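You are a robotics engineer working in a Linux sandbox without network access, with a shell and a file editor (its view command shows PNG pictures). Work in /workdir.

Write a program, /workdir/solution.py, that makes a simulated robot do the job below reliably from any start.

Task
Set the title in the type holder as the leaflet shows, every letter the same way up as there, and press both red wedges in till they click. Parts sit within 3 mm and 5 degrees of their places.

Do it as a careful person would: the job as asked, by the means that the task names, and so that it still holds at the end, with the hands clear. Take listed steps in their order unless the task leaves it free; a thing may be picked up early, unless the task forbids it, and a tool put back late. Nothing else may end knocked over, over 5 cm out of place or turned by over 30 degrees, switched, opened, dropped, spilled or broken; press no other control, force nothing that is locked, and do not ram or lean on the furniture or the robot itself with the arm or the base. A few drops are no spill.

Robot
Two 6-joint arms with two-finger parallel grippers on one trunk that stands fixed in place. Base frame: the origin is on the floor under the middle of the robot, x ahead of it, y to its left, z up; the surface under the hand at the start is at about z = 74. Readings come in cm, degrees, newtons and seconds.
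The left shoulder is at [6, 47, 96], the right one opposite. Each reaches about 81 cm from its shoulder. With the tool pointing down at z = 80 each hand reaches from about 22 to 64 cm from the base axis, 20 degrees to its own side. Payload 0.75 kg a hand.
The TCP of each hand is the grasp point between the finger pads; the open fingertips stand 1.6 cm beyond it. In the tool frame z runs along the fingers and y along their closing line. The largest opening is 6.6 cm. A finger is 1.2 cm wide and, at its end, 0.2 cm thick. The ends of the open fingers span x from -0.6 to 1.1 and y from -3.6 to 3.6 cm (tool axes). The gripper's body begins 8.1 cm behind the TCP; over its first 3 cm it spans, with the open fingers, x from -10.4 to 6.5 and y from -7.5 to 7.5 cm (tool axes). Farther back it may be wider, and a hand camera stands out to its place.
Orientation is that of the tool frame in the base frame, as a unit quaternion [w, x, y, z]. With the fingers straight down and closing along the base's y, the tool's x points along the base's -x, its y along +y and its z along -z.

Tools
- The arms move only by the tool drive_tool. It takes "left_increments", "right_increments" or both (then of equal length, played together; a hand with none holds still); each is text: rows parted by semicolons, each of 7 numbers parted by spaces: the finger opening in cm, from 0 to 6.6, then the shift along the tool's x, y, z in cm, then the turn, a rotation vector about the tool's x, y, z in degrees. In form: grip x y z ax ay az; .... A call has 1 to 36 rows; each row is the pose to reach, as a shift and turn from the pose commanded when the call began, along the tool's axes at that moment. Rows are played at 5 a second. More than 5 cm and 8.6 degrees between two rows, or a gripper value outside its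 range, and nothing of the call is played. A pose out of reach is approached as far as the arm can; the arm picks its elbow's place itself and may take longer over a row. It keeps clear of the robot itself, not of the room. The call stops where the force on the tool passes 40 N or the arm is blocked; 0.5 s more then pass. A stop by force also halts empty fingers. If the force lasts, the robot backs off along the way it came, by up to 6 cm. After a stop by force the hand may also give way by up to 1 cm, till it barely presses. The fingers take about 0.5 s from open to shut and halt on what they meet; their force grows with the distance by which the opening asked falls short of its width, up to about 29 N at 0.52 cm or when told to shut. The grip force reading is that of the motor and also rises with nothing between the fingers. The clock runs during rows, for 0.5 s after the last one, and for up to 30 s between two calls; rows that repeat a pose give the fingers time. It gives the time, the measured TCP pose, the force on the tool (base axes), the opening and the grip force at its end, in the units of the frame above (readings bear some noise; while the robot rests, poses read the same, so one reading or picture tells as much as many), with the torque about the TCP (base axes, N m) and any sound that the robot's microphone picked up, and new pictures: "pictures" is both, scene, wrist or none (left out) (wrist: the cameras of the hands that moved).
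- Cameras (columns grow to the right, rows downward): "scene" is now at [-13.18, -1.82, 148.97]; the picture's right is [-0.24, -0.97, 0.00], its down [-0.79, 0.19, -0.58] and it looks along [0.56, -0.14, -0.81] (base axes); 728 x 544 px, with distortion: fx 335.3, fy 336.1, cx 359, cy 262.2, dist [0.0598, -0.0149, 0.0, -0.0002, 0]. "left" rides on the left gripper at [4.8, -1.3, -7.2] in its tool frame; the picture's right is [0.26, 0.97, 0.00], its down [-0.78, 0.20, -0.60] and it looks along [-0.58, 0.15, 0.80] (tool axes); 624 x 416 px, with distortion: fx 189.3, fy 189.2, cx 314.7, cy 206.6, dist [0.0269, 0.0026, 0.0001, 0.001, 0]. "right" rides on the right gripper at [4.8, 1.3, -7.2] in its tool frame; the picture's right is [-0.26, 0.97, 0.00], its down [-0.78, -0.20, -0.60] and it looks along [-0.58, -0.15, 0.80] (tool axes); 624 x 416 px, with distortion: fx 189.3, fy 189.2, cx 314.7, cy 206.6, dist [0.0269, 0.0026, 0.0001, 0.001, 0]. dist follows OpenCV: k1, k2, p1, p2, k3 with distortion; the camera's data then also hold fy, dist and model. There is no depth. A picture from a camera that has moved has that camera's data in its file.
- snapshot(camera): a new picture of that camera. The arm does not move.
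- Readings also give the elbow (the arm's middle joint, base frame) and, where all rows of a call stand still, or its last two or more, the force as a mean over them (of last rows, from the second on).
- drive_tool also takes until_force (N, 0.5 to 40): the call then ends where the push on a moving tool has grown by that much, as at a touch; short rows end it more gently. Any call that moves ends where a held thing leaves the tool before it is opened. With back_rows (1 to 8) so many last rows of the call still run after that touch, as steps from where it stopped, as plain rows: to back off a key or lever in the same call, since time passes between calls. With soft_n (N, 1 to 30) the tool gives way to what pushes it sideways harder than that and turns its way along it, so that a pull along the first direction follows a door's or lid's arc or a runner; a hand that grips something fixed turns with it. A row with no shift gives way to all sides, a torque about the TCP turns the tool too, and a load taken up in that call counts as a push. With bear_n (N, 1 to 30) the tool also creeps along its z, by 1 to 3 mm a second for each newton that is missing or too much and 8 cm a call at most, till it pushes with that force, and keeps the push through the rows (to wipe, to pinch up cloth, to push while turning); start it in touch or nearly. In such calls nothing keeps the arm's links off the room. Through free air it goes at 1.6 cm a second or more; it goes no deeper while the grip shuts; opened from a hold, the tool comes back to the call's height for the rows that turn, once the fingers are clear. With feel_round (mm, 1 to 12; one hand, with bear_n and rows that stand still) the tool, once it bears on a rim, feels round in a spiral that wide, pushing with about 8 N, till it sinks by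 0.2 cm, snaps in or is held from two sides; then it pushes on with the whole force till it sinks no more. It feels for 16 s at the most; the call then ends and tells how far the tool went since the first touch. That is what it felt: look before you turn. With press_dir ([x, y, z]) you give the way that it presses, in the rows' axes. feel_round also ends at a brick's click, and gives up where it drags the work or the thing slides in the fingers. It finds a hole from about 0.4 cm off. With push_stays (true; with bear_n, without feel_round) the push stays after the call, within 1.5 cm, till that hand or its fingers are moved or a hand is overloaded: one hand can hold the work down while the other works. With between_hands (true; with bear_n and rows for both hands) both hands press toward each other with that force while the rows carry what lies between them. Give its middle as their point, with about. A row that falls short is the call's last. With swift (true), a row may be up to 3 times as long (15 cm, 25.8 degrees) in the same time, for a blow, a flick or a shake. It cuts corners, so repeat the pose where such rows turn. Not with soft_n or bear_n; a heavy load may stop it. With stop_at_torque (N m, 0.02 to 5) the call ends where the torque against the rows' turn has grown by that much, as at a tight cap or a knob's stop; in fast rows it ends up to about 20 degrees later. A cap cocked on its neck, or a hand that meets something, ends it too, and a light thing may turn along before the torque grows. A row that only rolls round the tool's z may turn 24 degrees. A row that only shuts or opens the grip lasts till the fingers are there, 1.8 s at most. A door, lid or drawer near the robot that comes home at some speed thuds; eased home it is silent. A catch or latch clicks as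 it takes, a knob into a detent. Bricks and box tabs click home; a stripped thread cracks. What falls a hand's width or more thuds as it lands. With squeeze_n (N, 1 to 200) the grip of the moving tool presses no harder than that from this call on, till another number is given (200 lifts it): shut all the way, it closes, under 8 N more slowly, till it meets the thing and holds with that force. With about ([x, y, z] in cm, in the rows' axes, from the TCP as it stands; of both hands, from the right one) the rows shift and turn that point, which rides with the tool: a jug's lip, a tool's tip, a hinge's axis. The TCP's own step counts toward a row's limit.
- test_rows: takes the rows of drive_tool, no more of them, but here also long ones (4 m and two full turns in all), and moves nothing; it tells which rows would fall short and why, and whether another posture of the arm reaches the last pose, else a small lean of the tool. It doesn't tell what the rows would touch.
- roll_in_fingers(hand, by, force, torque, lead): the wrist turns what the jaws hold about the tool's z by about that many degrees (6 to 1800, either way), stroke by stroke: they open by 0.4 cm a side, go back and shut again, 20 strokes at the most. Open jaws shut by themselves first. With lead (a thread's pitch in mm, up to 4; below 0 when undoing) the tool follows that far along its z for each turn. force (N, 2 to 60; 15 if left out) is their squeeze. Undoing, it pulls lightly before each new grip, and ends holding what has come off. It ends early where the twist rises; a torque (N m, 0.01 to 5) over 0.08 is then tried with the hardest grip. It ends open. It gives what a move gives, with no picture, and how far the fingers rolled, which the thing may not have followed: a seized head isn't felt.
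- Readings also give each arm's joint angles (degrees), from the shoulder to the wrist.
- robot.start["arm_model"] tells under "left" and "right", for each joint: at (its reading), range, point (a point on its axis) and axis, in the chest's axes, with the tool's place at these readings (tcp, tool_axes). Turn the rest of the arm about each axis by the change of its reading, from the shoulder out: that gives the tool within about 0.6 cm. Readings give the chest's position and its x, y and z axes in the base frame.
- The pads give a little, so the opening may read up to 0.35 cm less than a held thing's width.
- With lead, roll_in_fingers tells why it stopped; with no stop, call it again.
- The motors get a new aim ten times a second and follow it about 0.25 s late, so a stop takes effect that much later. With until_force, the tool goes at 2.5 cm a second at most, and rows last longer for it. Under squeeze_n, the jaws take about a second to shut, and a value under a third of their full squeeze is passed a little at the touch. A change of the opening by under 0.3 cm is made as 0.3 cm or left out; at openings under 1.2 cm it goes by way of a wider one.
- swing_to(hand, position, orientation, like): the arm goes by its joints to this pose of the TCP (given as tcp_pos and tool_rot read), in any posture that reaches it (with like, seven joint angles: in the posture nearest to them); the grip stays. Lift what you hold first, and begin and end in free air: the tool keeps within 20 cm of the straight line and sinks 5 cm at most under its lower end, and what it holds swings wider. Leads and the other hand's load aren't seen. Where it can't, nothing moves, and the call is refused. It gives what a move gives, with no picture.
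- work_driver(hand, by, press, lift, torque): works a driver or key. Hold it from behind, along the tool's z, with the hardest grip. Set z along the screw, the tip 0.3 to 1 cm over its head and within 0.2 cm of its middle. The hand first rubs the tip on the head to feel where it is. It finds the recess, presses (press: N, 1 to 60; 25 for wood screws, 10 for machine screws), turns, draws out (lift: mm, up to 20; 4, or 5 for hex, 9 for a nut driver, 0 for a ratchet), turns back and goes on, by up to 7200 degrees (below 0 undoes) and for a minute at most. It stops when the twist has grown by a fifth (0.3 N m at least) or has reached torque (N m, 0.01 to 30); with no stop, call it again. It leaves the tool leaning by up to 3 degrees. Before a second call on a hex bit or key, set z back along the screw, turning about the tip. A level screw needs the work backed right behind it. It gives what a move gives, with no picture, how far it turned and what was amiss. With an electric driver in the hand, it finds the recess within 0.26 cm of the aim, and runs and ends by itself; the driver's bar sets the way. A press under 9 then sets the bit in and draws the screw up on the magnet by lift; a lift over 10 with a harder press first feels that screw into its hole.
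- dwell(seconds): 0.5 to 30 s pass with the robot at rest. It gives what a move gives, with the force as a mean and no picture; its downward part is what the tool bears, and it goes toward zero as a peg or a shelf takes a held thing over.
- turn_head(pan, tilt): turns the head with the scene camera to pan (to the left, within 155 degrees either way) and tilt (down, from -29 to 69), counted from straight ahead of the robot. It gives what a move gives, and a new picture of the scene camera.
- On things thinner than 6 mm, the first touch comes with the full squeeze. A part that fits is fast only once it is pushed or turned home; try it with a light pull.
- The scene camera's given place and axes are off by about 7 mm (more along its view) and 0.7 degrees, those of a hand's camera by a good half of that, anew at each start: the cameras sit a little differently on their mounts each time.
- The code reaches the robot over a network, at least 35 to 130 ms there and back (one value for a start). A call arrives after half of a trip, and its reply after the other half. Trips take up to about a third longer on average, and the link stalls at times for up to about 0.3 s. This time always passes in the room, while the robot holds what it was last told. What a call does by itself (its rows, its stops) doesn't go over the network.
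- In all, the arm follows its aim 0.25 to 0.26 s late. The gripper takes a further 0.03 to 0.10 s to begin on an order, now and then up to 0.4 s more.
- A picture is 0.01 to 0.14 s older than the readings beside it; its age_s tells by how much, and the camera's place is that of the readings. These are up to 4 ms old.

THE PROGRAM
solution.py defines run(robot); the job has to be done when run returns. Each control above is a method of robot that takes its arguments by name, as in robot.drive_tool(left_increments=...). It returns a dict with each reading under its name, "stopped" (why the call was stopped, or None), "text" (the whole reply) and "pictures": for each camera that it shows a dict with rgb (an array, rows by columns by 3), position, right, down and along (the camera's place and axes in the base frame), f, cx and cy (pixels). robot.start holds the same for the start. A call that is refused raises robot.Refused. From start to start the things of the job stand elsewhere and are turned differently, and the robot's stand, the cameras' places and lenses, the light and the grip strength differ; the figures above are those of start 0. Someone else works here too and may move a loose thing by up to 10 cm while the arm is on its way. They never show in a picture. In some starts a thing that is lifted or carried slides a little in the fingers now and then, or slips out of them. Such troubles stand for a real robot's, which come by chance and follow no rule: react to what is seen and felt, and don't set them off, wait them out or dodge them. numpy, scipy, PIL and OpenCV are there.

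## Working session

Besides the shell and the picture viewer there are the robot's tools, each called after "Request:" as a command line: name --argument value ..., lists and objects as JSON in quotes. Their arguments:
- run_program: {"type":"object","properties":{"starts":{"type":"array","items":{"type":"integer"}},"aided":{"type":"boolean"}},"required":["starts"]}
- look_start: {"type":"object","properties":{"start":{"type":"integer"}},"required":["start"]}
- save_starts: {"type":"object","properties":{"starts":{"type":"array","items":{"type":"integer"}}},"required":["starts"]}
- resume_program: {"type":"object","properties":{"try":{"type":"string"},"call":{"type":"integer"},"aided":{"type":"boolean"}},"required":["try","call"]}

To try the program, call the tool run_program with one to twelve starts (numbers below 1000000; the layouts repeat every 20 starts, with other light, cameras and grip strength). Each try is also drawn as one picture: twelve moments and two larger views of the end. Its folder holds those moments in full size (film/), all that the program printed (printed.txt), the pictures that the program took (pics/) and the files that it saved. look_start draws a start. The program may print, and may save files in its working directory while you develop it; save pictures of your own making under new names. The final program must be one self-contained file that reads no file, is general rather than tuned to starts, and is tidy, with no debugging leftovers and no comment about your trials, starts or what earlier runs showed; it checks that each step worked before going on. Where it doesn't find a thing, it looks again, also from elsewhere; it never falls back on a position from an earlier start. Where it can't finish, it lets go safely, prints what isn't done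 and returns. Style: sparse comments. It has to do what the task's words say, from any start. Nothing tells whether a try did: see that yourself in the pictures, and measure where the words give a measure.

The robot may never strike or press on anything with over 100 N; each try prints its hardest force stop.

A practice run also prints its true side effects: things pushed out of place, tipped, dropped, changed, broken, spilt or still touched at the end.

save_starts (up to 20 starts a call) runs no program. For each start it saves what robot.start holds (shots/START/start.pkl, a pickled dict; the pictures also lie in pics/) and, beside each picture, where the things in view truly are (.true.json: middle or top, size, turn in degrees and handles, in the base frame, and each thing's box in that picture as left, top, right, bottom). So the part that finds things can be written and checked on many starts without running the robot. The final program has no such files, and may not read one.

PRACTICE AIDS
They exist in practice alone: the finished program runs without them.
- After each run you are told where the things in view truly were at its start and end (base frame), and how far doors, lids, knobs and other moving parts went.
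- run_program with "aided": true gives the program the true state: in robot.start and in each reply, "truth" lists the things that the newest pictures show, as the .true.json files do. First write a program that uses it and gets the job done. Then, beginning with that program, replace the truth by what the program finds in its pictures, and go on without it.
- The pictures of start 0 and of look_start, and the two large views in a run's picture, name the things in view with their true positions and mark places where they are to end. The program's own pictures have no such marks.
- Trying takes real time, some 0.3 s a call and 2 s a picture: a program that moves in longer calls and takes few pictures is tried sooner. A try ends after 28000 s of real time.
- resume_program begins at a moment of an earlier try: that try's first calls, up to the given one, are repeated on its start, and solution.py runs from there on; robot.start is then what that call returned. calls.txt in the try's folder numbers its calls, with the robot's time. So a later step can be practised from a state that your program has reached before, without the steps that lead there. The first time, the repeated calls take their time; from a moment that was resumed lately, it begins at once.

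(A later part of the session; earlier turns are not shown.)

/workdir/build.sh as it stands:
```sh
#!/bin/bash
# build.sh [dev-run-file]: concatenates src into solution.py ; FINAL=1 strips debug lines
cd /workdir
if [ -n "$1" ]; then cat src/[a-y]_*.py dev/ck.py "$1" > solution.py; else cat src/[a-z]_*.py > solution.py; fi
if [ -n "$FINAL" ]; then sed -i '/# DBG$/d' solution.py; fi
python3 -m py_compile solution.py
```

```bash
cd /workdir && cat src/e_find.py src/f_table.py dev/ck.py dev/ex10.py dev/ex11.py dev/env.py dev/fa0.py dev/fa2.py
```

```text
# ---------------------------------------------------------------- finding things

def seek_holder(view, near, reach, turns):
    """Best match of the holder's top view around a guess: (score, pose)."""
    step, half = 0.25, np.array([11.5, 10.5])
    x, y = np.meshgrid(*(np.arange(-round(h / step), round(h / step) + 1) * step for h in half), indexing='ij')
    template = np.zeros((*x.shape, 2), np.float32)
    template[(x > 4.7) & (np.abs(y) < 0.8)] = -0.9, 0.8
    template[(np.abs(x) < 4.76) & (np.abs(y) < 9)] = -0.6, -0.9
    template[(np.abs(np.abs(x) - ROW_X) < ROW_HALF) & (np.abs(y) < END)] = -0.85, -0.9
    cut = int(5 / step)
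    template, best = blur(template, 0.8)[cut:], (-1, near)
    for turn in turns:
        plane = near @ flat(0, 0, 1.6, turn)
        img, seen = view.rectify(plane, half + reach, step)
        score = correlate(tone(img)[cut:], seen[cut:], template)
        i, j = np.unravel_index(score.argmax(), score.shape)
        if score[i, j] > best[0]:
            best = score[i, j], plane @ pose((i * step - reach, j * step - reach, -1.6))
    return best


def first_sight(view):
    """The holder's pose in a view whose camera is known only roughly, as fit() gives it."""
    guess, fits = seek_holder(view, np.eye(4), 3.5, range(-8, 9, 2))[1], []
    steps = np.diag([0, 0, 1.2, 5, 5, 0])[1:5]
    for step in [*steps, *-steps[1:]]:
        T = seek_holder(view, guess @ twist(step), 1.5, [0])[1]
        fits.append(fit([view], HOLDER, T, spread(2, 2, 3, 15, 15, 8), levels=(2,)))
    return fit([view], HOLDER, max(fits, key=lambda f: f[2])[0], spread(2, 2, 2, 12, 12, 8), rounds=15)


def top_templates(kinds):
    """Top views of the kinds at every turn on a 0.1 cm grid, as masks and zero-mean unit patterns."""
    def paint(polygons, turn):
        canvas = np.zeros((4 * 39, 4 * 39), np.uint8)
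        for polygon in polygons:
            points = polygon[:, :2] @ flat(0, 0, 0, turn)[:2, :2].T * 40 + 77.5
            cv2.fillPoly(canvas, [np.round(points[:, ::-1]).astype(np.int32)], 1)
        return cv2.resize(canvas.astype(np.float32), (39, 39), interpolation=cv2.INTER_AREA)

    names, masks, patterns = [], [], []
    for kind in kinds:
        half = np.array(HEAD if kind == 'wedge' else (DEPTH, WIDTH[kind])) / 2
        shape, window = (glyph(kind), half + 0.03) if kind in LETTERS else ([slab(*half, 0)], half + 0.45)
        for turn in range(0, 180 if kind in SYMMETRIC else 360, 10):
            mask = paint([slab(*np.maximum(window, [0, 1]), 0)], turn).ravel()
            pattern = blur(paint(shape, turn), 0.8).ravel()
            pattern -= pattern @ mask / mask.sum()
            names.append((kind, turn))
            masks.append(mask)
            patterns.append(mask * pattern / np.sqrt(mask @ pattern ** 2))
    return names, np.array(masks), np.array(patterns)


TEMPLATES = {kinds[0]: top_templates(kinds) for kinds in (LETTERS, ['spacer'], ['wedge'])}


def cue_for(family, img, seen):
    """The picture that tells this family of parts best, and a map of where one may be."""
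    r, g, b = np.moveaxis(np.log(img + 8), -1, 0)
    feature = {'spacer': b - r + 0.3 * g, 'wedge': 1.5 * r - g - 0.2 * b}.get(family, g)
    feature = np.where(seen > 0, feature, np.median(feature[seen > 0])).astype(np.float32)
    if family in LETTERS:
        strokes = cv2.morphologyEx(feature, cv2.MORPH_TOPHAT, cv2.getStructuringElement(cv2.MORPH_ELLIPSE, (8, 8)))
        return feature + 2 * (g - b), blur(strokes, 6.5)[..., 0] / 0.11
    blob = (blur(feature, 4) - blur(feature, 16))[..., 0]
    return feature, blob / 0.1 if family == 'spacer' else blob / 0.2 * (blur(r - g, 3)[..., 0] > 0.55)


def refine(views, kind, T, doubt, levels=(2, 1)):
    T, _, match = fit(views, FACES[kind], T, doubt, levels)
    return Part(kind, T, match)


def relocate(view, part, doubt, step):
    starts = [pose((x, y, 0)) @ part.pose for x in (-step, 0, step) for y in (-step, 0, step)]
    best = max((refine([view], part.kind, T, doubt, levels=(2,)) for T in starts), key=lambda p: p.score)
    return refine([view], part.kind, best.pose, doubt)


def unhidden(view, part, others):
    """The view without the parts that may stand in front of this one."""
    eye = view.camera[:3, 3]
    return view.without([p.corners for p in others if norm(p.middle - eye) < norm(part.middle - eye)], 1)


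def ground(view, x, y):
    """Height of what lies round a spot: a galley is browner than the table."""
    img, seen = view.rectify(pose((x, y, 0.4)), (2.2, 2.2), 0.2)
    seen[4:-4, 4:-4] = 0
    return GALLEY[2] * (seen.any() and np.median(tone(img)[seen > 0][:, 1]) > 0.7)


def find_parts(view, centre, reach, allowed):
    """Upright parts on the table or the galleys within reach of a point."""
    parts, eye, base = [], view.camera[:3, 3], ground(view, *centre[:2]) if reach < 8 else 0.4
    for family, (names, masks, patterns) in TEMPLATES.items():
        plane = pose((*centre[:2], base + HEIGHT[family]))
        img, seen = view.rectify(plane, (reach + 2.6, reach + 2.6), 0.1)
        if seen.sum() < 500:
            continue
        feature, cue = cue_for(family, img, seen)
        peaks = (cue > 1) & (cue == ndimage.maximum_filter(cue, 19)) & (ndimage.uniform_filter(seen, 21) > 0.93)
        peaks = np.argwhere(peaks[25:-25, 25:-25]) + 25
        for i, j in sorted(peaks, key=lambda p: -cue[p[0], p[1]])[:14]:
            windows = np.lib.stride_tricks.sliding_window_view(feature[i - 25:i + 26, j - 25:j + 26], (39, 39))
            windows = windows.reshape(169, -1) - feature[i, j]
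            variance = windows ** 2 @ masks.T - (windows @ masks.T) ** 2 / masks.sum(1)
            scores = windows @ patterns.T / np.sqrt(variance + 0.002 * masks.sum(1))
            shift, best = np.unravel_index(scores.argmax(), scores.shape)
            kind, turn = names[best]
            top = plane[:3, 3] + np.r_[np.add((i, j), divmod(shift, 13)) - 6 - len(seen) // 2, 0] * 0.1
            if scores.max() < 0.6 or not allowed(*top[:2]):
                continue
            z = ground(view, *top[:2])
            top = eye + (top - eye) * (z + HEIGHT[kind] - eye[2]) / (top[2] - eye[2])
            turns = (0, 45, 90, 135) if kind == 'O' else (0,)
            part = max((refine([view], kind, flat(*top[:2], z, turn + t), spread(1, 1, 0.25, 1, 1, 40))
                        for t in turns), key=lambda p: p.score)
            if part.score > 0.5 and scores.max() + part.score > 1.3:
                top, yaw = apply(part.pose, HEIGHT[kind] * UP), yaw_of(part.pose)
                yaw = (yaw + 45) % 180 - 45 if kind in SYMMETRIC else yaw
                parts.append(Part(kind, flat(*top - HEIGHT[kind] * UP, yaw), (part.score + scores.max()) / 2))
    parts.sort(key=lambda p: -p.score)
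    return [p for n, p in enumerate(parts) if all(p.apart(other.middle) > 1.2 for other in parts[:n])]


def colour_map(view, kind, known):
    """Where a view shows the colour of a kind of part, the known parts left out."""
    r, g, b = np.moveaxis(np.log(blur(view.img, 1) + 8), -1, 0)
    if kind == 'spacer':
        holder = view.without([np.vstack([slab(4.76, 9, 0), slab(4.49, 7.5, RIM)])], 3).free < view.free
        shade = np.percentile(g[holder], 60) if holder.any() else 0
        mask = (r - b < 0.11) & (g > 3.9) & (~holder | (g > shade + 0.15))
    else:
        mask = (r - g > 0.55) & (g - b < 0.13) if kind == 'wedge' else (g - b > 0.33) & (2 * g - b - r > 0.1)
    free = view.without([part.corners for part in known], 3).free
    return np.float32(mask & (free > 0)), free


def stray_patches(view, kind, known):
    """Points where something of the kind's colour lies that is not a known part, the likeliest first."""
    marked = copy.copy(view)
    marked.img = colour_map(view, kind, known)[0]
    plane = pose((*view.camera[:2, 3], 1.8))
    share = blur(marked.rectify(plane, (18, 18), 0.25)[0], 3)[..., 0]
    peaks = np.argwhere((share > 0.3) & (share == ndimage.maximum_filter(share, 11)))
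    return [apply(plane, (*peak * 0.25 - 18, 0)) for peak in sorted(peaks, key=lambda p: -share[p[0], p[1]])]


CUBE_TURNS = [pose(turn=turn) for turn in Rotation.create_group('O').as_rotvec(degrees=True)]


def find_fallen(views, kind, spot, known):
    """The part near a spot, however it lies, from several views; None if nothing there looks like it."""
    grid = np.mgrid[-4:4.1:0.25, -4:4.1:0.25, 0.6:4.4:0.25].reshape(3, -1).T + np.r_[spot[:2], 0]
    votes, count = 0, 1
    for view in views:
        u, v = view.project(apply(inv(view.camera), grid)).T
        mask, free = (ndimage.map_coordinates(blur(np.float32(a), 8)[..., 0], [v, u], order=0)
                      for a in colour_map(view, kind, known))
        votes, count = votes + mask, count + free
    votes = votes / count * (grid[:, 2] > holder_height(*grid[:, :2].T) + 0.4)
    middle, centred = grid[votes.argmax()], pose(-HEIGHT[kind] / 2 * UP)
    find_fallen.dbg = [middle, votes.max()]  # DBG
    if votes.max() < 0.1:
        return None
    views = [unhidden(view, Part(kind, pose(middle) @ centred), known) for view in views]
    doubt = doubt_in(centred, np.eye(4), 2, 2, 2, 60, 60, 60)

    def best(starts, faces, levels, rounds, keep):
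        fits = sorted((fit(views, faces, T, doubt, levels, rounds) for T in starts), key=lambda f: -f[2])
        find_fallen.dbg.append(np.array([f[2] for f in fits[:3]]))  # DBG
        return [f[0] for f in fits[:keep]], fits[0][2]

    plain = BLOCK[kind]
    turns = [flat(0, 0, 0, yaw) @ pose(turn=tilt) @ stance for stance in STANCES[:4:2] + STANCES[3:4]
             for tilt in ((0, 0, 0), (35, 0, 0), (0, 35, 0)) for yaw in range(0, 360 if any(tilt) else 180, 30)]
    poses = best([pose(middle) @ turn @ centred for turn in turns], plain, (3,), 4, 12)[0]
    poses = best(poses, plain, (2,), 10, 1)[0]
    poses = best([poses[0] @ inv(centred) @ turn @ centred for turn in CUBE_TURNS], FACES[kind], (2,), 5, 5)[0]
    (T,), match = best(poses, FACES[kind], (2, 1), 8, 1)
    if kind == 'spacer' and T[2, 2] < 0:
        T = T @ inv(centred) @ STANCES[5] @ centred
    return Part(kind, T, match)


class Table:
    """What the head camera shows round the holder: the galleys, and how high the hand has to stay."""
    STEP, HALF = 0.5, np.array([36, 56])

    def __init__(self, view):
        self.galleys = self.seek_galleys(view)
        img, seen = view.rectify(np.eye(4), self.HALF, self.STEP)
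        self.x, self.y = x, y = np.meshgrid(*(np.arange(-h, h + 0.1, self.STEP) for h in self.HALF), indexing='ij')
        shades = blur(tone(img), 0.7)
        edges = np.hypot(cv2.Sobel(shades, -1, 1, 0), cv2.Sobel(shades, -1, 0, 1)).max(2) / 8 > 0.07
        self.off_holder = np.minimum(np.maximum(np.abs(x) - 4.8, np.abs(y) - 9), np.hypot(x - x.clip(0, 11), y) - 1)
        self.off_galleys = np.min([self.outside(g, x, y) for g in self.galleys] + [x * 0 + 99], 0)
        near_parts = np.min([self.outside(g, x - dx, y) for g in self.galleys for dx in (0, 2.5)] + [x * 0 + 99], 0)
        foreign = (edges | (seen == 0)) & (self.off_holder > 2.8) & (near_parts > 2)
        self.off_foreign = ndimage.distance_transform_edt(~foreign) * self.STEP
        backdrop = np.where(foreign & (x > 13), x, 99).min(0)
        self.floor = np.max([np.where(self.off_holder < 2, 3, np.where(self.off_galleys < 2.5, 2, 1.2)),
                             8.7 * (self.off_foreign < 2), 4 * (x + 1 - ndimage.minimum_filter1d(backdrop, 7))], 0)

    @staticmethod
    def outside(galley, x, y):
        u, v = np.tensordot(galley[:2, :2].T, [x - galley[0, 3], y - galley[1, 3]], 1)
        return np.maximum(np.abs(u) - GALLEY[0], np.abs(v) - GALLEY[1])

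    def seek_galleys(self, view):
        template = np.zeros((51, 33, 2), np.float32)
        template[4:-4, 4:-4] = -1, 0.5
        found, plane = [], pose((0, 0, GALLEY[2]))
        for turn in range(-90, 90, 4):
            img, seen = view.rectify(plane @ flat(0, 0, 0, turn), (48, 48), self.STEP)
            score = correlate(tone(img), seen, blur(template, 0.7))
            for i, j in np.argwhere((score > 0.6) & (score == ndimage.maximum_filter(score, 15))):
                shift = (np.array([i, j]) + [25, 16]) * self.STEP - 48
                found.append((score[i, j], flat(0, 0, 0, turn) @ pose((*shift, 0))))
        galleys = []
        for _, T in sorted(found, key=lambda f: -f[0]):
            if 12 < norm(T[:2, 3]) < 40 and all(norm((T - g)[:2, 3]) > 11 for g in galleys):
                galleys.append(T)
                say('galley', '%.2f' % _, T[:2, 3], '%.0f' % yaw_of(T))  # DBG
        return galleys[:2]

    def at(self, layer, x, y):
        return ndimage.map_coordinates(layer, (np.array([x, y]).reshape(2, -1) + self.HALF[:, None]) / self.STEP,
                                       order=0, mode='nearest')

    def headroom(self, tool, parts):
        """How far the gripper's body stays above what it must not touch."""
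        points = apply(tool, HAND)
        floor = self.at(self.floor, *points[:, :2].T)
        if parts:
            tops = np.array([(*part.middle[:2], part.corners[:, 2].max() + 0.8) for part in parts])
            floor = np.maximum(floor, ((norm(points[:, None, :2] - tops[:, :2], axis=2) < 4) * tops[:, 2]).max(1))
        return (points[:, 2] - floor).min()




import io, sys as _sys
def _mk(name): return globals()[name].__new__(globals()[name])
class _P(pickle.Pickler):
    def persistent_id(self, o):
        if o is self.robot: return 'robot'
        if isinstance(o, type) and o.__name__ in ('Job','Arm','Chain','Calibration','Table','Part','Slot','Grasp','View'): return o.__name__
class _U(pickle.Unpickler):
    def persistent_load(self, k): return self.robot if k=='robot' else globals()[k]
def ck_save(job, name):
    pics=[a.reply for a in job.arms]
    for a in job.arms: a.reply={k:v for k,v in a.reply.items() if k!='pictures'}
    with open('ck_%s.pkl'%name,'wb') as f:
        p=_P(f); p.robot=job.robot; p.dump(job)
    for a,r in zip(job.arms,pics): a.reply=r
    say('CHECKPOINT',name,max(a.reply['time_s'] for a in job.arms))
def ck_load(robot, path):
    u=_U(open(path,'rb')); u.robot=robot; return u.load()


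def run(robot):
    job=Job(robot)
    try:
        job.prepare(); say('LOOSE',len(job.loose),job.loose); ck_save(job,'prep')
        for n,slot in enumerate(job.slots):
            job.fill(slot); ck_save(job,'s%d'%n)
        job.travel(job.active,job.rest(job.active)); say('DONE'); print('done')
    except Exception as e: say(traceback.format_exc()); print('crash',e)
    pickle.dump(SHOTS,open('shots.pkl','wb'))
def run(robot):
    job=Job(robot); rng=np.random.default_rng(int(abs(robot.start['left_tcp_pos'][0])*100))
    try:
        job.prepare(); say('LOOSE',len(job.loose),job.loose); ck_save(job,'prep')
        for kind,where,tilt in (('P',(-12,-4),60),('wedge',(-11,4),10),('spacer',(-17,0),50),('O',None,65),('K',(2,1),55),('spacer',(-1.5,-3.5),45),('wedge',(-2,4.5),20),('E',None,60),('M',(-5,-7),60),('T',(2.5,-4),0),('M',None,70)):
            parts=[p for p in job.loose if p.kind==kind and p.upright and p.pose[2,3]>.4 and not p.on_holder()]
            best=None
            for part in parts:
                pl=Planner(job,None,part); w=part.middle[:2]+rng.normal(size=2)*1.5 if where is None else np.array(where)+rng.normal(size=2)*.5
                for g in pl.grasps(STANCES[0]):
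                    c=pl.cost(g,part.pose)+g.penalty*.5-g.axis*rng.uniform(0,1.5)
                    if c==np.inf: continue
                    for yaw in range(0,360,45):
                        for s in(1,-1):
                            T=flat(*w,7,yaw+rng.uniform(-20,20))@pose(turn=np.eye(3)[g.axis]*s*tilt)@pose((0,0,-1.3))
                            k=c+pl.cost(g,T)+effort(part.pose,T)+rng.uniform(0,1)
                            if k<np.inf and(best is None or k<best[0]): best=k,part,g,T
            if best is None: say('NO',kind); continue
            _,part,g,T=best; say('DROP',part,g,Part(kind,T)); near=T[:3,3]
            try:
                if not job.pick(part,g): say('not picked'); continue
                job.travel(g.arm,job.hand_for(T),hold=2); job.grasp=None; g.arm.load=None; g.arm.fingers(6.6,rows=3)
            except Dropped: near=job.held().middle; job.grasp=None; g.arm.load=None; say('slipped')
            job.survey(near,job.arms_for(near)[0]); SHOTS[-1]['tag']='lost '+kind
            th=[t for t in job.active.reply['truth'] if abs(t['size'][0]-WIDTH[kind])<.01 and abs(t['size'][2]-HEIGHT[kind])<.01]
            H=inv(job.calibration.holder()); c=min((apply(H,t['centre']) for t in th),key=lambda c:norm(c[:2]-near[:2]),default=near)
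            spot=c+rng.normal(size=3)*.7; n=len(SHOTS); job.circle(spot)
            for s in SHOTS[n:]: s.update(tag='circle '+kind,spot=spot,known=[(p.kind,p.pose) for p in job.parts()])
        print('done')
    except Exception as e: say(traceback.format_exc()); print('crash',e)
    pickle.dump(SHOTS,open('shots.pkl','wb'))
import sys,glob
sys.path.insert(0,'/workdir/dev')
for _f in sorted(glob.glob('/workdir/src/[a-y]_*.py')): exec(compile(open(_f).read(),_f,'exec'))
def say(*a): print(*a)
def grid(ims,cols):
    h=max(i.shape[0] for i in ims); w=max(i.shape[1] for i in ims)
    ims=[cv2.copyMakeBorder(np.ascontiguousarray(i),0,h-i.shape[0],0,w-i.shape[1],cv2.BORDER_CONSTANT) for i in ims]
    while len(ims)%cols: ims.append(ims[0]*0)
    return np.vstack([np.hstack(ims[i:i+cols]) for i in range(0,len(ims),cols)])
def bgr(a,sc=1,gain=1): return cv2.resize((a*gain).clip(0,255).astype(np.uint8)[...,::-1],None,fx=sc,fy=sc,interpolation=cv2.INTER_CUBIC)
def shots(run):
    out=[]
    for s in pickle.load(open(glob.glob(f'/workdir/runs/{run}*')[0]+'/shots.pkl','rb')):
        v=View(s['reply']['pictures'][s['side']],s.get('gains',1)); v.__dict__.update(s); v.whole=v.free.copy()
        if s['side']!='scene':
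            v.gap=s['reply'][s['side']+'_finger_gap']
            v=v.without([apply(v.tool,p) for p in both_fingers([FINGER[0],np.vstack([FINGER[0][4:],FINGER[1],FINGER_ROOT])],v.gap)])
        out.append(v)
    return out
def overlay(view,faces,T,img,sc,col=(0,255,0),off=(0,0)):
    X=inv(view.camera)@T; eye=inv(X)[:3,3]
    for P,n,key in faces:
        if (eye-P[0])@n<=0: continue
        C=in_front(apply(X,P))
        if len(C)>2: cv2.polylines(img,[np.round(((view.project(C)-off+.5)*sc-.5)*16).astype(np.int32)],True,col,1,cv2.LINE_AA,4)
    return img
def around(view,T,r,sc,gain=1):
    u,v=view.project(apply(inv(view.camera)@T,[[0,0,0]]))[0].round().astype(int)
    im=cv2.copyMakeBorder(view.img,400,400,400,400,0)[v+400-r:v+400+r,u+400-r:u+400+r]
    return bgr(im,sc,gain),(u-r,v-r)
def label(im,t): return cv2.putText(np.ascontiguousarray(im),str(t),(3,14),0,.45,(0,255,255))

def kind_of(t): return 'wedge' if 'wedge' in t['name'] else 'spacer' if 'spacer' in t['name'] else {v:k for k,v in WIDTH.items()}[t['size'][0]]
def truth(v): return [t for t in v.reply.get('truth',[]) if any(w in t['name'] for w in('letter','spacer','wedge'))]
def things(v): return [(kind_of(t),flat(t['centre'][0]-50.5,t['centre'][1]+4,t['centre'][2]-74-t['size'][2]/2,t['yaw']+90)) for t in truth(v)]
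RUNS=['008','009','010_start3','012_start1','012_start4','012_start5','012_start6','012_start7']
exec(open('dev/env.py').read())
def cases(run):
    S=shots(run); out=[]
    for n,v in enumerate(S):
        if v.tag.startswith('lost'):
            V=list(itertools.takewhile(lambda w:w.tag.startswith('circle'),S[n+1:]))
            if not V: continue
            kind=v.tag.split()[1]; known=[Part(k,T) for k,T in V[0].known]
            th=[(apply(inv(flat(50.5,-4,74,0)),t['centre']),t) for w in V for t in truth(w) if kind_of(t)==kind]
            if not th: print("no truth",run,n,kind,V[0].spot); continue
            c,t=min(th,key=lambda a:norm(a[0][:2]-V[0].spot[:2]))
            out.append((kind,v,V,known,c,t))
    return out
if __name__=='__main__':
    ims=[]
    for kind,v,V,known,c,t in cases(sys.argv[1]):
        print(kind,c,t['yaw'],t['tilt'],t['foot_top_z'],len(V))
        ims+=[label(around(w,pose(c),36,1.9,1.2)[0],kind) for w in ([v]+V+V)[:5]]
    cv2.imwrite('v/a.png',grid(ims,10))
exec(open('dev/fa0.py').read().split("if __name__")[0])
ims=[]; good=n=0
for run in sys.argv[2:]:
  for kind,v,V,known,c,t in cases(run):
    t0=time.time(); p=find_fallen(V,kind,V[0].spot,known); d=find_fallen.dbg; L=stray_patches(v,kind,known)
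    lead=[i for i,l in enumerate(L) if norm((l-c)[:2])<2.5]
    e=p.middle-c if p else c*0+9; dt=tilt_of(p.pose)-t['tilt'] if p else 99
    if kind=='spacer' and p: dt=min(dt,180-tilt_of(p.pose)-t['tilt'],key=abs)
    dy=((np.degrees(np.arctan2(p.pose[1,1],p.pose[0,1]))-180-t['yaw'])+90)%180-90 if p else 0
    ok=norm(e)<.6 and abs(dt)<10; good+=ok; n+=1
    print(run[-2:],kind[:2],'OK ' if ok else 'BAD','t%d'%t['tilt'],'lead',lead,len(L),'vote',np.round(d[0]-c,1),'%.2f'%d[1],'e',np.round(e,1),'%.0f %.0f'%(dt,dy),d[-1],'%.0fs'%(time.time()-t0))
    if p and not ok:
        for w in V:
            im,off=around(w,pose(c),30,2.6,1.2); ims.append(label(overlay(w,FACES[kind],p.pose,np.ascontiguousarray(im),2.6,off=off),run[-2:]+kind))
print(good,n)
if ims: cv2.imwrite(sys.argv[1],grid(ims[:40],8))
```

```bash
cd /workdir && cat src/g_job.py
```

```text
# ---------------------------------------------------------------- planning

# As on the leaflet: each row from right to left, the row by the handle first.
ROWS = ((ROW_X, ('P', 'O', 'C', 'K', 'E', 'T', 'wedge')),
        (-ROW_X, ('spacer', 'M', 'E', 'M', 'O', 'spacer', 'wedge')))


class Slot:
    def __init__(self, kind, x, y, before):
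        self.kind, self.before, self.part = kind, before, None
        self.pose = pose((x, y, FLOOR))

    def entry(self):
        """Where the part goes down into the row: a little clear of its neighbour."""
        right = -END if self.before is None else self.before.part.middle[1] + WIDTH[self.before.kind] / 2
        y = min(right + WIDTH[self.kind] / 2 + 0.45, END - WIDTH[self.kind] / 2 + 0.05)
        return pose((self.pose[0, 3], y, FLOOR))


class Grasp:
    """The tool's pose in the frame of a part that rests in a stance. At yaw 90 or -90 it closes across the row."""
    BLADE = np.vstack([FINGER[0][:4] * (1 - s) + FINGER[0][[4, 8, 7, 9]] * s for s in (0, 0.15, 0.3)])

    def __init__(self, arm, kind, stance, yaw, lean, rise):
        self.arm, self.kind, self.lean, self.name = arm, kind, lean, (arm.side, yaw, lean)
        corners, closing = apply(stance, BOX[kind]), flat(0, 0, 0, yaw)[:3, 1]
        spot = apply(stance, {'wedge': 1.95, 'spacer': 1.35}.get(kind, 1.5) * UP)
        spot += closing * (closing @ (corners.mean(0) - spot))
        spot[2] = max(spot[2], corners[:, 2].min() + 0.8) + rise
        self.axis = np.abs(closing @ stance[:3, :3]).argmax()
        self.span = (*(HEAD if kind == 'wedge' else (DEPTH, WIDTH[kind])), HEIGHT[kind])[self.axis]
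        self.opening = self.span + 1.3
        self.pivot = inv(stance) @ flat(*spot, yaw)
        self.tool = self.pivot @ hand_pose((-0.004 * lean, 0, 0), 0, lean) @ pose(-TIP)
        self.blades = apply(self.tool, np.vstack(both_fingers([self.BLADE], self.opening)))
        self.penalty = abs(lean - 28) / 25 + (self.axis > 0) + 4 * rise

    def __repr__(self): return '<%s %s>' % (self.kind, self.name)  # DBG

    def hover(self, T):
        """The shift that takes the fingertips clear of a part at pose T."""
        top = apply(inv(self.pivot), BOX[self.kind])[:, 2].max()
        return (T @ self.pivot)[:3, 2] * (top + 2.2)


def effort(A, B):
    step = untwist(inv(A) @ B)
    return norm(step[:3]) / 50 + norm(step[3:]) / 200


class Planner:
    """Chooses the next leg for a part: into its slot, or to a stop on the table where it is turned or handed over."""

    def __init__(self, job, slot, part):
        self.table, self.arms, self.failed, self.slot, self.part = job.table, job.arms, job.failed, slot, part
        self.others = [p for p in job.parts() if p is not part]
        room = np.min([self.table.off_holder, self.table.off_galleys, self.table.off_foreign]
                      + [np.hypot(self.table.x - p.middle[0], self.table.y - p.middle[1]) - 2 for p in self.others], 0)
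        self.spots = []
        for x, y in ((-11, 0), (-12, 5), (-12, -5), (-16, 0)):
            merit = np.minimum(room, 5) - 0.3 * np.hypot(self.table.x - x, self.table.y - y)
            self.spots.append([layer.flat[merit.argmax()] for layer in (self.table.x, self.table.y)])

    def grasps(self, stance):
        rises = (0, 0.5) if self.part.on_holder() and not self.part.upright else (0,)
        return [Grasp(arm, self.part.kind, stance, yaw, lean, rise) for arm in self.arms for yaw in (-90, 90, 0, 180)
                for lean in (42, 35, 30, 24, 15, 3, -10, -20, -30, -48) for rise in rises]

    def stops(self, stance):
        return [resting(self.part.kind, stance, x, y, 0, yaw) for x, y in self.spots for yaw in range(-180, 180, 30)]

    def cost(self, grasp, T):
        """How hard it is to hold the part at pose T with this grasp; infinite if it cannot be done."""
        tool = T @ grasp.tool
        if tool[2, 2] > -0.55 or abs(tool[2, 1]) > 0.7:
            return np.inf
        strain = grasp.arm.strain(tool)
        if np.isinf(strain) or self.table.headroom(tool, self.others) < 0:
            return np.inf
        points = apply(T, grasp.blades)
        if (points[:, 2] < holder_height(*points[:, :2].T) + 0.05).any():
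            return np.inf
        for part in self.others:
            if part.apart(T[:3, 3]) < 8:
                local = apply(inv(part.pose), points)
                if np.all((local > BOX[part.kind].min(0) - 0.2) & (local < BOX[part.kind].max(0) + 0.2), 1).any():
                    return np.inf
        low = max(0, 4.9 - apply(tool, HAND)[:, 2].min())
        return max(strain, grasp.arm.strain(lifted(tool, 4))) + 0.7 * low + 3 * abs(tool[2, 1])

    def settings(self):
        """The ways to hold an upright part in its slot: (cost, grasp, pose)."""
        slot, ways = self.slot, []
        for grasp in self.grasps(STANCES[0]):
            for turn in (0,) if slot.kind in LETTERS else (0, 180):
                if grasp.axis == 0 and 10 < grasp.lean < 40:
                    entry, home = (T @ flat(0, 0, 0, turn) for T in (slot.entry(), slot.pose))
                    cost = max(self.cost(grasp, entry), self.cost(grasp, home))
                    if slot.kind == 'wedge':
                        cost += grasp.arm.strain(lifted(home @ grasp.tool, -3))
                    ways.append((cost + 2 * grasp.penalty, grasp, entry))
        return [way for way in ways if way[0] < np.inf]

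    def turnings(self):
        """The ways to put a toppled part down a quarter turn nearer to upright."""
        stance, settings, ways = self.part.stance, self.settings(), []
        stops = [T for better in STANCES if round(better[2, 2] - stance[2, 2]) == 1 for T in self.stops(better)]
        onward = [min(self.least(settings, T), 8) if T[2, 2] > 0.5 else 0 for T in stops]
        for grasp in self.grasps(stance):
            costs = [self.cost(grasp, T) + rest for T, rest in zip(stops, onward)]
            ways.append((min(costs), grasp, stops[np.argmin(costs)]))
        return [way for way in ways if way[0] < np.inf]

    def least(self, ways, T):
        return min([cost + self.cost(grasp, T) for cost, grasp, _ in ways] + [np.inf])

    def leg(self):
        """(cost, part, grasp, pose to bring it to)"""
        part = self.part
        ways = self.settings() if part.stance is STANCES[0] else self.turnings()
        legs = [(cost + self.cost(grasp, part.pose) + effort(part.pose, T) + 3 * self.failed.count(grasp.name), grasp, T)
                for cost, grasp, T in ways]
        if min([leg[0] for leg in legs] + [np.inf]) > min([way[0] for way in ways] + [np.inf]) + 4:
            stops = self.stops(part.stance)
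            onward = [self.least(ways, T) for T in stops]
            for grasp in self.grasps(part.stance):
                cost = self.cost(grasp, part.pose) + grasp.penalty + 3 + 3 * self.failed.count(grasp.name)
                legs += [(cost + rest + self.cost(grasp, T) + effort(part.pose, T), grasp, T)
                         for T, rest in zip(stops, onward) if cost + rest < np.inf]
        cost, grasp, T = min(legs, key=lambda leg: leg[0], default=(np.inf, None, None))
        return cost + 5 * max(0, 0.75 - part.score) - 100 * part.on_holder(), part, grasp, T


# ---------------------------------------------------------------- the job

TABLE_Z, CARRY = 74.0, 5.2


class Job:
    def __init__(self, robot):
        self.robot, self.calibration = robot, Calibration()
        self.arms = [Arm(robot, side, self.calibration) for side in ('right', 'left')]
        self.slots, self.loose, self.failed = [], [], []
        self.table = self.active = self.grasp = self.in_hand = None
        for x, kinds in ROWS:
            for i, kind in enumerate(kinds):
                y = -END + sum(WIDTH[k] for k in kinds[:i]) + WIDTH[kind] / 2
                self.slots.append(Slot(kind, x, y, self.slots[-1] if i else None))

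    def placed(self):
        return [slot.part for slot in self.slots if slot.part]

    def parts(self):
        return self.loose + self.placed()

    def missing(self, kind):
        return sum(slot.kind == kind for slot in self.slots) - sum(part.kind == kind for part in self.parts())

    # ------------------------------------------------------------ getting ready

    def prepare(self):
        for arm in self.arms:
            arm.move(hand_pose((32, 24 * arm.sign, 99), 0, 0), touching=True)
            arm.swing(hand_pose((32, 24 * arm.sign, 99), 0, 0))
            for where, yaw, lean in (((44, 22, 100), 0, -75), ((44, 28, 102), 15, -85), ((38, 10, 92), 0, 10)):
                arm.move(hand_pose(np.multiply(where, (1, arm.sign, 1)), yaw * arm.sign, lean))
                if calibrate_mount(arm):
                    break
            arm.move(hand_pose((31, 45 * arm.sign, 99), 20 * arm.sign, 0), grip=6.6)
        self.find_holder()
        for arm in self.arms:
            self.calibrate(arm)
            for galley in self.table.galleys:
                if galley[1, 3] * arm.sign > 0:
                    for along in (-6, 0, 7):
                        self.survey(apply(galley, (along, 0, 0)), arm)

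    def find_holder(self):
        for pan, tilt in ((0, 50), (20, 55), (-20, 55), (0, 40)):
            view = View(self.robot.turn_head(pan=pan, tilt=tilt)['pictures']['scene'])
            guess = seek_holder(view, flat(45, 0, TABLE_Z, 0), 28, range(-180, 180, 10))[1]
            score, guess = seek_holder(view, guess, 2, range(-6, 7, 2))
            T, _, match = fit([view], HOLDER, guess, spread(2, 2, 0.3, 1, 1, 8), levels=(1,))
            say('holder', '%.2f %.2f' % (score, match), T[:3, 3], '%.1f' % yaw_of(T))  # DBG
            if score > 0.6 and match > 0.5:
                self.calibration.origin = flat(*T[:2, 3], TABLE_Z, yaw_of(T))
                view.camera = inv(self.calibration.origin) @ view.camera
                self.table = Table(view)
                SHOTS.append(dict(side='scene', reply={'pictures': {'scene': self.robot.snapshot(camera='scene')['pictures']['scene']}}, camera=view.camera, tag='scene'))  # DBG
                return
        raise Trouble('the type holder is not in sight')

    def calibrate(self, arm):
        """Learns the arm's errors from four looks at the holder that agree."""
        good, before = 0, copy.deepcopy(vars(self.calibration))
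        arm.tag = 'calibrate'  # DBG
        for x, y, z, yaw, lean in 2 * ((-3, 9, 13, 90, 30), (-4, 5, 10, 60, 30), (-3, 6, 9, 115, 30), (-7, 7, 9, 90, 10),
                                       (-5, 7, 12, 75, 25), (-2, 6, 11, 90, 33), (-6, 4, 12, 100, 20)):
            view = self.look_from(arm, hand_pose((x, arm.sign * y, z), arm.sign * yaw, lean))
            if good and self.locate_holder(view, 0.6) is not None:
                good += 1
            else:
                vars(self.calibration).update(copy.deepcopy(before))
                view.camera = arm.camera_at(view.q)
                T, info, match = first_sight(view)
                say('first look', '%.2f' % match, untwist(T))  # DBG
                good = int(match > 0.55)
                if good:
                    self.calibration.learn(view, T, info)
            if good == 4:
                img, seen = view.rectify(pose(RIM * UP), (0.5, 6), 0.25)
                grey = np.median(img[seen > 0], 0)
                arm.gains = grey.mean() / grey
                return
        raise Trouble('the %s hand cannot make out the holder' % arm.side)

    # ------------------------------------------------------------ looking

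    def locate_holder(self, view, least=0.5, held=()):
        """Updates the calibration; returns where this view shows the holder, or None."""
        doubt = self.calibration.doubt(view)
        clear = view.without([part.corners for part in (*self.parts(), *held)], 3)
        T, info, match = fit([clear], HOLDER, np.eye(4), 2 * doubt)
        jump = untwist(T)
        say('  holder', jump, '%.2f' % match, '%.1f' % (jump @ inv(doubt) @ jump))  # DBG
        if match < least or jump @ inv(doubt) @ jump > 30:
            return None
        return self.calibration.learn(view, T, info)

    def note_parts(self, view, centre, reach):
        """Brings the list of loose parts up to date with those that the view shows upright."""
        table = self.table

        def allowed(x, y):
            return (abs(x) > 5.2 or abs(y) > 9.5) and (
                table.at(table.off_foreign, x, y)[0] > 1 or table.at(table.off_galleys, x, y)[0] < 0)

        found = find_parts(view, centre, reach, allowed)
        for part in found:
            part.score -= 0.3 * part.apart(view.camera[:3, 3]) / view.camera[2, 3]
            old = [p for p in self.loose if p.apart(part.middle) < 1.5]
            if not old or part.score > old[0].score - 0.05:
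                self.loose = [p for p in self.loose if p not in old] + [part]
        say('  seen', found)  # DBG
        return found

    def arms_for(self, spot):
        first = self.active if self.active and abs(spot[1]) < 6 else self.arms[int(spot[1] > 0)]
        return sorted(self.arms, key=lambda arm: arm is not first)

    def can_look(self, arm, T):
        return arm.strain(T) < 2 and self.table.headroom(T, self.parts()) > 1

    def survey(self, spot, arm):
        """Looks down on a spot and notes the parts round it."""
        arm.tag = 'survey'  # DBG
        for back in (0, 3, 6, 10):
            for yaw, lean in ((90, 25), (120, 25), (60, 10)):
                T = hand_pose((spot[0] - back, spot[1] + 4 * arm.sign, 11), yaw * arm.sign, lean)
                if self.can_look(arm, T):
                    view = self.look_from(arm, T)
                    self.note_parts(view, view.camera[:3, 3], 13)
                    return view

    def circle(self, spot):
        """Slanting views of a spot from several sides."""
        def stations(arm):
            found = {}
            for yaw in range(-180, 180, 15):
                for lean in (0, 12, -10, 24):
                    T = hand_pose((0, 0, 0), yaw, lean)
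                    camera = T @ arm.mount()
                    T[:3, 3] = np.r_[spot[:2], 1.5] - camera[:3, 3] - 16 * camera[:3, 2]
                    if yaw not in found and self.can_look(arm, T):
                        found[yaw] = T
            return list(found.values())

        arm, poses = max(((arm, stations(arm)) for arm in self.arms_for(spot)), key=lambda a: min(len(a[1]), 14))
        poses.sort(key=lambda T: arm.joints_for(T)[5])
        arm.tag = 'circle'  # DBG
        chosen = sorted({round(s * (len(poses) - 1)) for s in (0.05, 0.35, 0.65, 0.95)}) if poses else []
        return [self.look_from(arm, poses[i]) for i in chosen]

    def inspect(self, kind, spot):
        """Looks a spot over for a part in any position."""
        views = self.circle(spot)
        part = find_fallen(views, kind, spot, self.parts()) if views else None
        say('  INSPECT', kind, spot[:2], part)  # DBG
        return part

    def search(self, kind, near, looks):
        """Looks for a part that is not on the list, first round where it was last."""
        spots = sorted(itertools.product((-16, -6, 4, 12), range(-30, 31, 10)), key=lambda spot: norm(spot - near[:2]))
        missing, tried = self.missing(kind), []
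        for spot in ([near] + spots)[:looks]:
            view = self.survey(spot, self.arms_for(spot)[0])
            leads = [] if view is None else stray_patches(view, kind, self.parts())
            for lead in leads[:2] + [near]:
                if self.missing(kind) >= missing and all(norm((lead - other)[:2]) > 3 for other in tried):
                    tried.append(lead)
                    self.loose += filter(None, [self.inspect(kind, lead)])
            if self.missing(kind) < missing:
                return True
        return False

    def recognise(self, part, view):
        """Finds an unlisted part again at about its known place and lists it; None if it is not there."""
        seen = []
        if part.upright and not part.on_holder() and view.camera[2, 2] < -0.75:
            seen = self.note_parts(view, part.middle, 5)
            seen = [p for p in seen if p in self.loose and p.apart(part.middle) < 2]
        if not seen:
            doubt = doubt_in(part.pose, pose(part.middle), 0.6, 0.6, 0.25, 2, 2, 10)
            seen = [relocate(unhidden(view, part, self.parts()), part, doubt, 0.45)]
            say('  relocated', seen)  # DBG
            if seen[0].score < 0.6:
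                return None
            self.loose += seen
        return seen[0] if seen[0].kind == part.kind else None

    # ------------------------------------------------------------ moving about

    def park(self):
        arm, self.active = self.active, None
        if arm:
            self.route(arm, hand_pose((-15, 30 * arm.sign, 17), 70 * arm.sign, 15), hold=0)

    def travel(self, arm, goal, **options):
        if self.active is not arm:
            self.park()
        self.active = arm
        self.route(arm, goal, **options)

    def route(self, arm, goal, **options):
        """Goes to a pose by a way that keeps above the things on the table."""
        for clearance in (8.3, 12):
            start, best = arm.tool(), None
            first = arm.line(lifted(start, clearance - start[2, 3]), speed=2) if start[2, 3] < clearance - 0.3 else []
            q = first[-1] if first else arm.q
            for back, up in ((0, 0), (0, 3), (6, 2), (12, 4)):
                path = arm.sweep(q, goal)
                if back or up:
                    path = arm.sweep(q, pose((-back, 0, up)) @ arm.tool_at(path[len(path) // 2]))
                    path += arm.sweep(path[-1], goal)
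                room = min(min(self.table.headroom(arm.tool_at(p), self.parts()), 1 + arm.leeway(p)) for p in path)
                if best is None or room > best[0] + 0.3:
                    best = room, path
                if room > 0.5:
                    break
            if arm.follow(first + best[1], **options):
                return
        raise Trouble('the %s arm was stopped on its way' % arm.side)

    def look_from(self, arm, T):
        self.travel(arm, T, grip=6.6, hold=2, picture=True)
        return arm.look()

    # ------------------------------------------------------------ handling

    def held(self):
        return Part(self.grasp.kind, self.active.tool() @ self.in_hand)

    def hand_for(self, T):
        return T @ inv(self.in_hand)

    def short_of(self, T):
        return (T - self.held().pose)[:3, 3]

    def approach(self, part, grasp):
        """Brings the open fingers over the part and looks again; returns it, or None if it is not there."""
        arm, hover = grasp.arm, grasp.hover(part.pose)
        self.travel(arm, lifted(pose(hover) @ part.pose @ grasp.tool, 2), grip=grasp.opening, hold=0)
        for _ in range(3):
            arm.move(pose(hover) @ part.pose @ grasp.tool, speed=1.5, hold=2, picture=True)
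            self.loose.remove(part)
            seen = self.recognise(part, arm.look())
            if seen is None:
                return None
            if part.kind in SYMMETRIC and (inv(part.pose) @ seen.pose)[0, 0] < 0:
                seen = self.loose[self.loose.index(seen)] = Part(seen.kind, seen.pose @ flat(0, 0, 0, 180), seen.score)
            shift, turn, part = seen.apart(part.middle), norm(untwist(inv(part.pose) @ seen.pose)[3:]), seen
            if turn > 15:
                return None
            if shift < 0.7 and turn < 5:
                break
        return part

    def pick(self, part, grasp):
        """Takes the part up; False if that did not work."""
        arm = grasp.arm
        arm.tag = 'pick ' + part.kind  # DBG
        part = self.approach(part, grasp)
        if part is None:
            return False
        hover, goal = grasp.hover(part.pose), part.pose @ grasp.tool
        up = hover / norm(hover)
        arm.move(pose(hover - 1.5 * up) @ goal, speed=1)
        arm.creep((goal - arm.tool())[:3, 3] + 0.45 * up)
        arm.creep((goal - arm.tool())[:3, 3] * [0.7, 0.7, 1])
        offset = (inv(arm.tool()) @ part.pose - inv(grasp.tool))[:3, 3] * [1, 0, 1]
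        arm.fingers(0, rows=3)
        say('  gripped', arm.gap, (arm.tool() - goal)[:3, 3])  # DBG
        self.loose.remove(part)
        if not -0.35 < arm.gap - grasp.span < 0.15:
            self.failed.append(grasp.name)
            arm.relax(grasp.opening)
            return False
        self.grasp, arm.load = grasp, grasp.span
        self.in_hand = self.as_taken = pose(offset) @ inv(grasp.tool)
        rise = CARRY - part.corners[:, 2].min()
        arm.move(lifted(arm.tool(), rise), speed=1.2, hold=2, picture=True, touching=True)
        if self.check_hold(arm.look()) < 0.55:
            self.failed.append(grasp.name)
            self.set_aside()
            return False
        return True

    def check_hold(self, view):
        """Measures how the part sits in the fingers; returns the match."""
        part = Part(self.grasp.kind, view.tool @ self.as_taken)
        pivot = part.pose @ self.grasp.pivot
        doubt = doubt_in(part.pose, pivot, 0.4, 0.06, 0.25, 0.7, 4, 1)
        seen = refine([view], part.kind, part.pose, doubt)
        if seen.score < 0.6:
            starts = [pivot @ pose((x, 0, 0), (0, turn, 0)) @ inv(pivot) @ part.pose
                      for x, turn in ((-0.4, 0), (0.4, 0), (0, -15), (0, 15), (0, -30), (0, 30))]
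            other = max((refine([view], part.kind, T, doubt) for T in starts), key=lambda p: p.score)
            seen = other if other.score > seen.score + 0.1 else seen
        say('  held', untwist(inv(part.pose) @ seen.pose), '%.2f' % seen.score)  # DBG
        if seen.score > 0.55:
            self.in_hand = inv(view.tool) @ seen.pose
        return seen.score

    def touch_down(self, T):
        """Lowers the held part till it stands."""
        for _ in range(8):
            if self.active.creep(-np.clip(-self.short_of(T)[2], 0.35, 0.8) * UP) > 0.2:
                break
        say('  down at', -self.short_of(T))  # DBG

    def let_go(self, opening):
        arm, part = self.active, self.held()
        rise = part.corners[:, 2].max() + 2.2 - apply(arm.tool(), TIP)[2]
        self.grasp = None
        arm.relax(opening)
        arm.move(lifted(arm.tool(), rise), speed=1, hold=2, picture=True)
        return arm.look()

    def put_down(self, T):
        arm, grasp = self.active, self.grasp
        arm.tag = 'put ' + grasp.kind  # DBG
        self.travel(arm, self.hand_for(lifted(T, CARRY)), hold=0)
        arm.move(self.hand_for(lifted(T, 1.4)), speed=1.5, hold=2, picture=True)
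        self.check_hold(arm.look())
        self.touch_down(T)
        part = Part(grasp.kind, pose(-self.short_of(T) * [1, 1, 0]) @ T)
        self.recognise(part, self.let_go(grasp.opening))

    def set_aside(self):
        """Puts whatever is held down on a free spot of the table."""
        part = self.held()
        planner = Planner(self, None, part)
        self.put_down(min(planner.stops(part.stance), key=lambda T: planner.cost(self.grasp, T) + effort(part.pose, T)))

    def enter_row(self, entry):
        """Lowers the held part between the walls of its row. False if it stays on top of them."""
        arm, rim = self.active, RIM - FLOOR
        arm.move(self.hand_for(lifted(entry, 2.8)), speed=1.2, hold=2, picture=True)
        view = arm.look()
        self.check_hold(view)
        holder = self.locate_holder(view, held=[self.held()])
        if holder is not None:
            entry = pose(apply(holder, entry[:3, 3]) - entry[:3, 3]) @ entry
        arm.move(self.hand_for(lifted(entry, rim + 0.9)), speed=0.7)
        arm.creep(self.short_of(lifted(entry, rim + 0.35)))
        sway = 0.35
        for _ in range(7):
            blocked = arm.creep(np.maximum(self.short_of(entry), (-1, -1, -0.75))) > 0.25
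            if blocked and self.short_of(entry)[2] < -0.3:
                arm.wiggle(self.short_of(entry) * [1, 1, 0], np.array([sway, 0, 0]))
                sway += 0.2
            off = -self.short_of(entry)
            say('  enter', off, blocked, arm.force)  # DBG
            if off[2] < 0.3 or sway > 0.7:
                break
        return off[2] < 0.6 and abs(off[0]) < 0.25

    def close_up(self, slot):
        """Slides the held part along the row till it and those before it move no farther."""
        for _ in range(5):
            before = self.short_of(slot.pose)[1]
            self.active.creep(np.array([0, -0.5, 0]))
            if self.short_of(slot.pose)[1] < before + 0.2 and before > -0.25:
                break
        say('  in at', -self.short_of(slot.pose), self.active.force)  # DBG

    def press_home(self, entry):
        """Pushes the held wedge down, keeping it upright, till it clicks."""
        arm = self.active
        clicks, anchor = arm.clicks, arm.tool()[:3, 3] - [0, 0.05, 0]
        for _ in range(16):
            astray = (anchor - arm.tool()[:3, 3]) * [1, 1, 0]
            if arm.clicks > clicks or norm(astray) > 0.5 or norm(arm.force) > 35:
                break
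            arm.bear_down(2.5, 0.7 * astray)
            say('  press', -self.short_of(entry), arm.force)  # DBG

    def insert(self, slot, entry):
        arm, grasp = self.active, self.grasp
        arm.tag = 'insert ' + grasp.kind  # DBG
        self.travel(arm, self.hand_for(lifted(entry, CARRY - FLOOR)), hold=0)
        for aside in (0, 0, 0.2, -0.2):
            clicks = arm.clicks
            if self.enter_row(pose((aside, 0, 0)) @ entry):
                if slot.kind != 'wedge':
                    self.close_up(slot)
                    break
                if arm.clicks == clicks:
                    self.press_home(entry)
            if slot.kind == 'wedge' and arm.clicks > clicks:
                break
            arm.relax(0)
            arm.load = grasp.span
            arm.move(lifted(arm.tool(), 3.5), speed=1, touching=True)
        else:
            self.failed.append(grasp.name)
            return self.set_aside()
        T = pose((0, -self.short_of(entry)[1], 0)) @ entry
        self.confirm(slot, Part(slot.kind, T), self.let_go(grasp.span + 0.7))

    def confirm(self, slot, part, view):
        """Counts the part as set if it is seen to stand in its slot."""
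        def sits(seen):
            x, y, z = (seen.pose - slot.pose)[:3, 3]
            return (seen.score > 0.55 and seen.upright and abs(x) < 0.3 and abs(z) < 0.5
                    and abs(y) < (0.4 if slot.pose[1, 3] > 3 else 0.8))

        self.locate_holder(view, held=[part])
        clear, doubt = unhidden(view, part, self.parts()), spread(0.3, 0.4, 0.8, 4, 4, 4)
        seen = max((refine([clear], slot.kind, lifted(part.pose, z), doubt) for z in (0, RIM - FLOOR)), key=lambda p: p.score)
        say('  SET', seen, untwist(inv(slot.pose) @ seen.pose))  # DBG
        if not sits(seen):
            say('TROUBLE not confirmed')  # DBG
            seen = self.inspect(slot.kind, part.middle)
        if seen and sits(seen):
            slot.part = Part(slot.kind, pose((0, seen.middle[1] - part.middle[1], 0)) @ part.pose)
        elif seen:
            self.loose.append(seen)

    def fill(self, slot):
        self.failed, near = [], None
        for _ in range(20):
            if near is not None and self.missing(slot.kind) > 0:
                self.search(slot.kind, near, 5)
            legs = [Planner(self, slot, part).leg() for part in self.loose if part.kind == slot.kind]
            cost, part, grasp, goal = min(legs, key=lambda leg: leg[0], default=[np.inf] * 4)
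            if cost == np.inf:
                if not self.search(slot.kind, slot.pose[:3, 3] if near is None else near, 30):
                    raise Trouble('no %s can be found and reached' % slot.kind)
                continue
            say('PLAN', '%.1f' % cost, part, grasp, Part(part.kind, goal))  # DBG
            near = part.middle
            try:
                if self.pick(part, grasp):
                    near = goal[:3, 3]
                    if Part(slot.kind, goal).on_holder():
                        self.insert(slot, goal)
                    else:
                        self.put_down(goal)
                else: say('TROUBLE not picked')  # DBG
            except Dropped:
                near, self.grasp, grasp.arm.load = self.held().middle, None, None
                say('TROUBLE dropped at', near, grasp.arm.tag)  # DBG
            if slot.part:
                return
        raise Trouble('the %s could not be set' % slot.kind)
```

```bash
cd /workdir && ls start0/pics pics v runs; cat dev/m.py dev/s.py
```

```text
pics:

runs:
002_start0
003_start0
003_start5
004_start0
004_start12
004_start3
004_start5
004_start8
004_start9
005_start0
006_start0
007_start0
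008_start0
009_start0
010_start1
010_start3
011_start3
012_start1
012_start2
012_start4
012_start5
012_start6
012_start7
013_start7
014_start13
014_start4
014_start6

start0/pics:
000_left.json
000_left.png
000_right.json
000_right.png
000_scene.json
000_scene.png

v:
a.png
b.png
g0.png
g12.png
g16.png
g4.png
g8.png
import sys, cv2, numpy as np
# m.py out scale cols files...   (prefix r: rotates by 180)
out,sc,cols=sys.argv[1],float(sys.argv[2]),int(sys.argv[3])
ims=[]
for f in sys.argv[4:]:
    rot=f.startswith('r:'); f=f[2:] if rot else f
    crop=None
    if '@' in f: f,c=f.split('@'); crop=[int(x) for x in c.split(',')]
    im=cv2.imread(f)
    if crop: im=im[crop[1]:crop[3],crop[0]:crop[2]]
    if rot: im=im[::-1,::-1]
    im=cv2.resize(im,None,fx=sc,fy=sc,interpolation=cv2.INTER_CUBIC)
    cv2.putText(im,f.split('/')[-1][:-4],(5,18),0,.55,(0,255,255),1)
    ims.append(im)
h=max(i.shape[0] for i in ims); w=max(i.shape[1] for i in ims)
ims=[cv2.copyMakeBorder(i,0,h-i.shape[0],0,w-i.shape[1],cv2.BORDER_CONSTANT) for i in ims]
while len(ims)%cols: ims.append(ims[0]*0)
cv2.imwrite(out,np.vstack([np.hstack(ims[i:i+cols]) for i in range(0,len(ims),cols)]))
# s.py run cols scale idx... : montage of program shots (centre crop)
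exec(open('dev/env.py').read())
S=shots(sys.argv[1]); cols=int(sys.argv[2]); sc=float(sys.argv[3])
if len(sys.argv)==4: print([(i,v.side[0],v.tag) for i,v in enumerate(S)]); sys.exit()
cv2.imwrite('v/a.png',grid([label(bgr(S[int(i)].img[110:310,190:440],sc,1.2),'%s %s'%(i,S[int(i)].tag)) for i in sys.argv[4:]],cols))
```

View /workdir/start0/pics/000_scene.png

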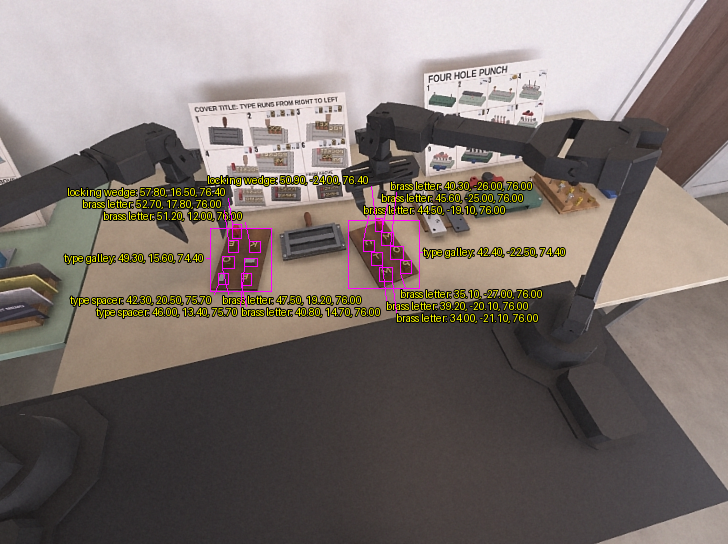

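```bash
cd /workdir && sed -i 's/part.stance is STANCES\[0\]/part.stance[2, 2] > 0.5/' src/g_job.py && sed -i 's/job.travel(job.active,job.rest(job.active))/job.park()/' dev/ex10.py && ./build.sh dev/ex10.py && echo ok
```

```text
ok
```

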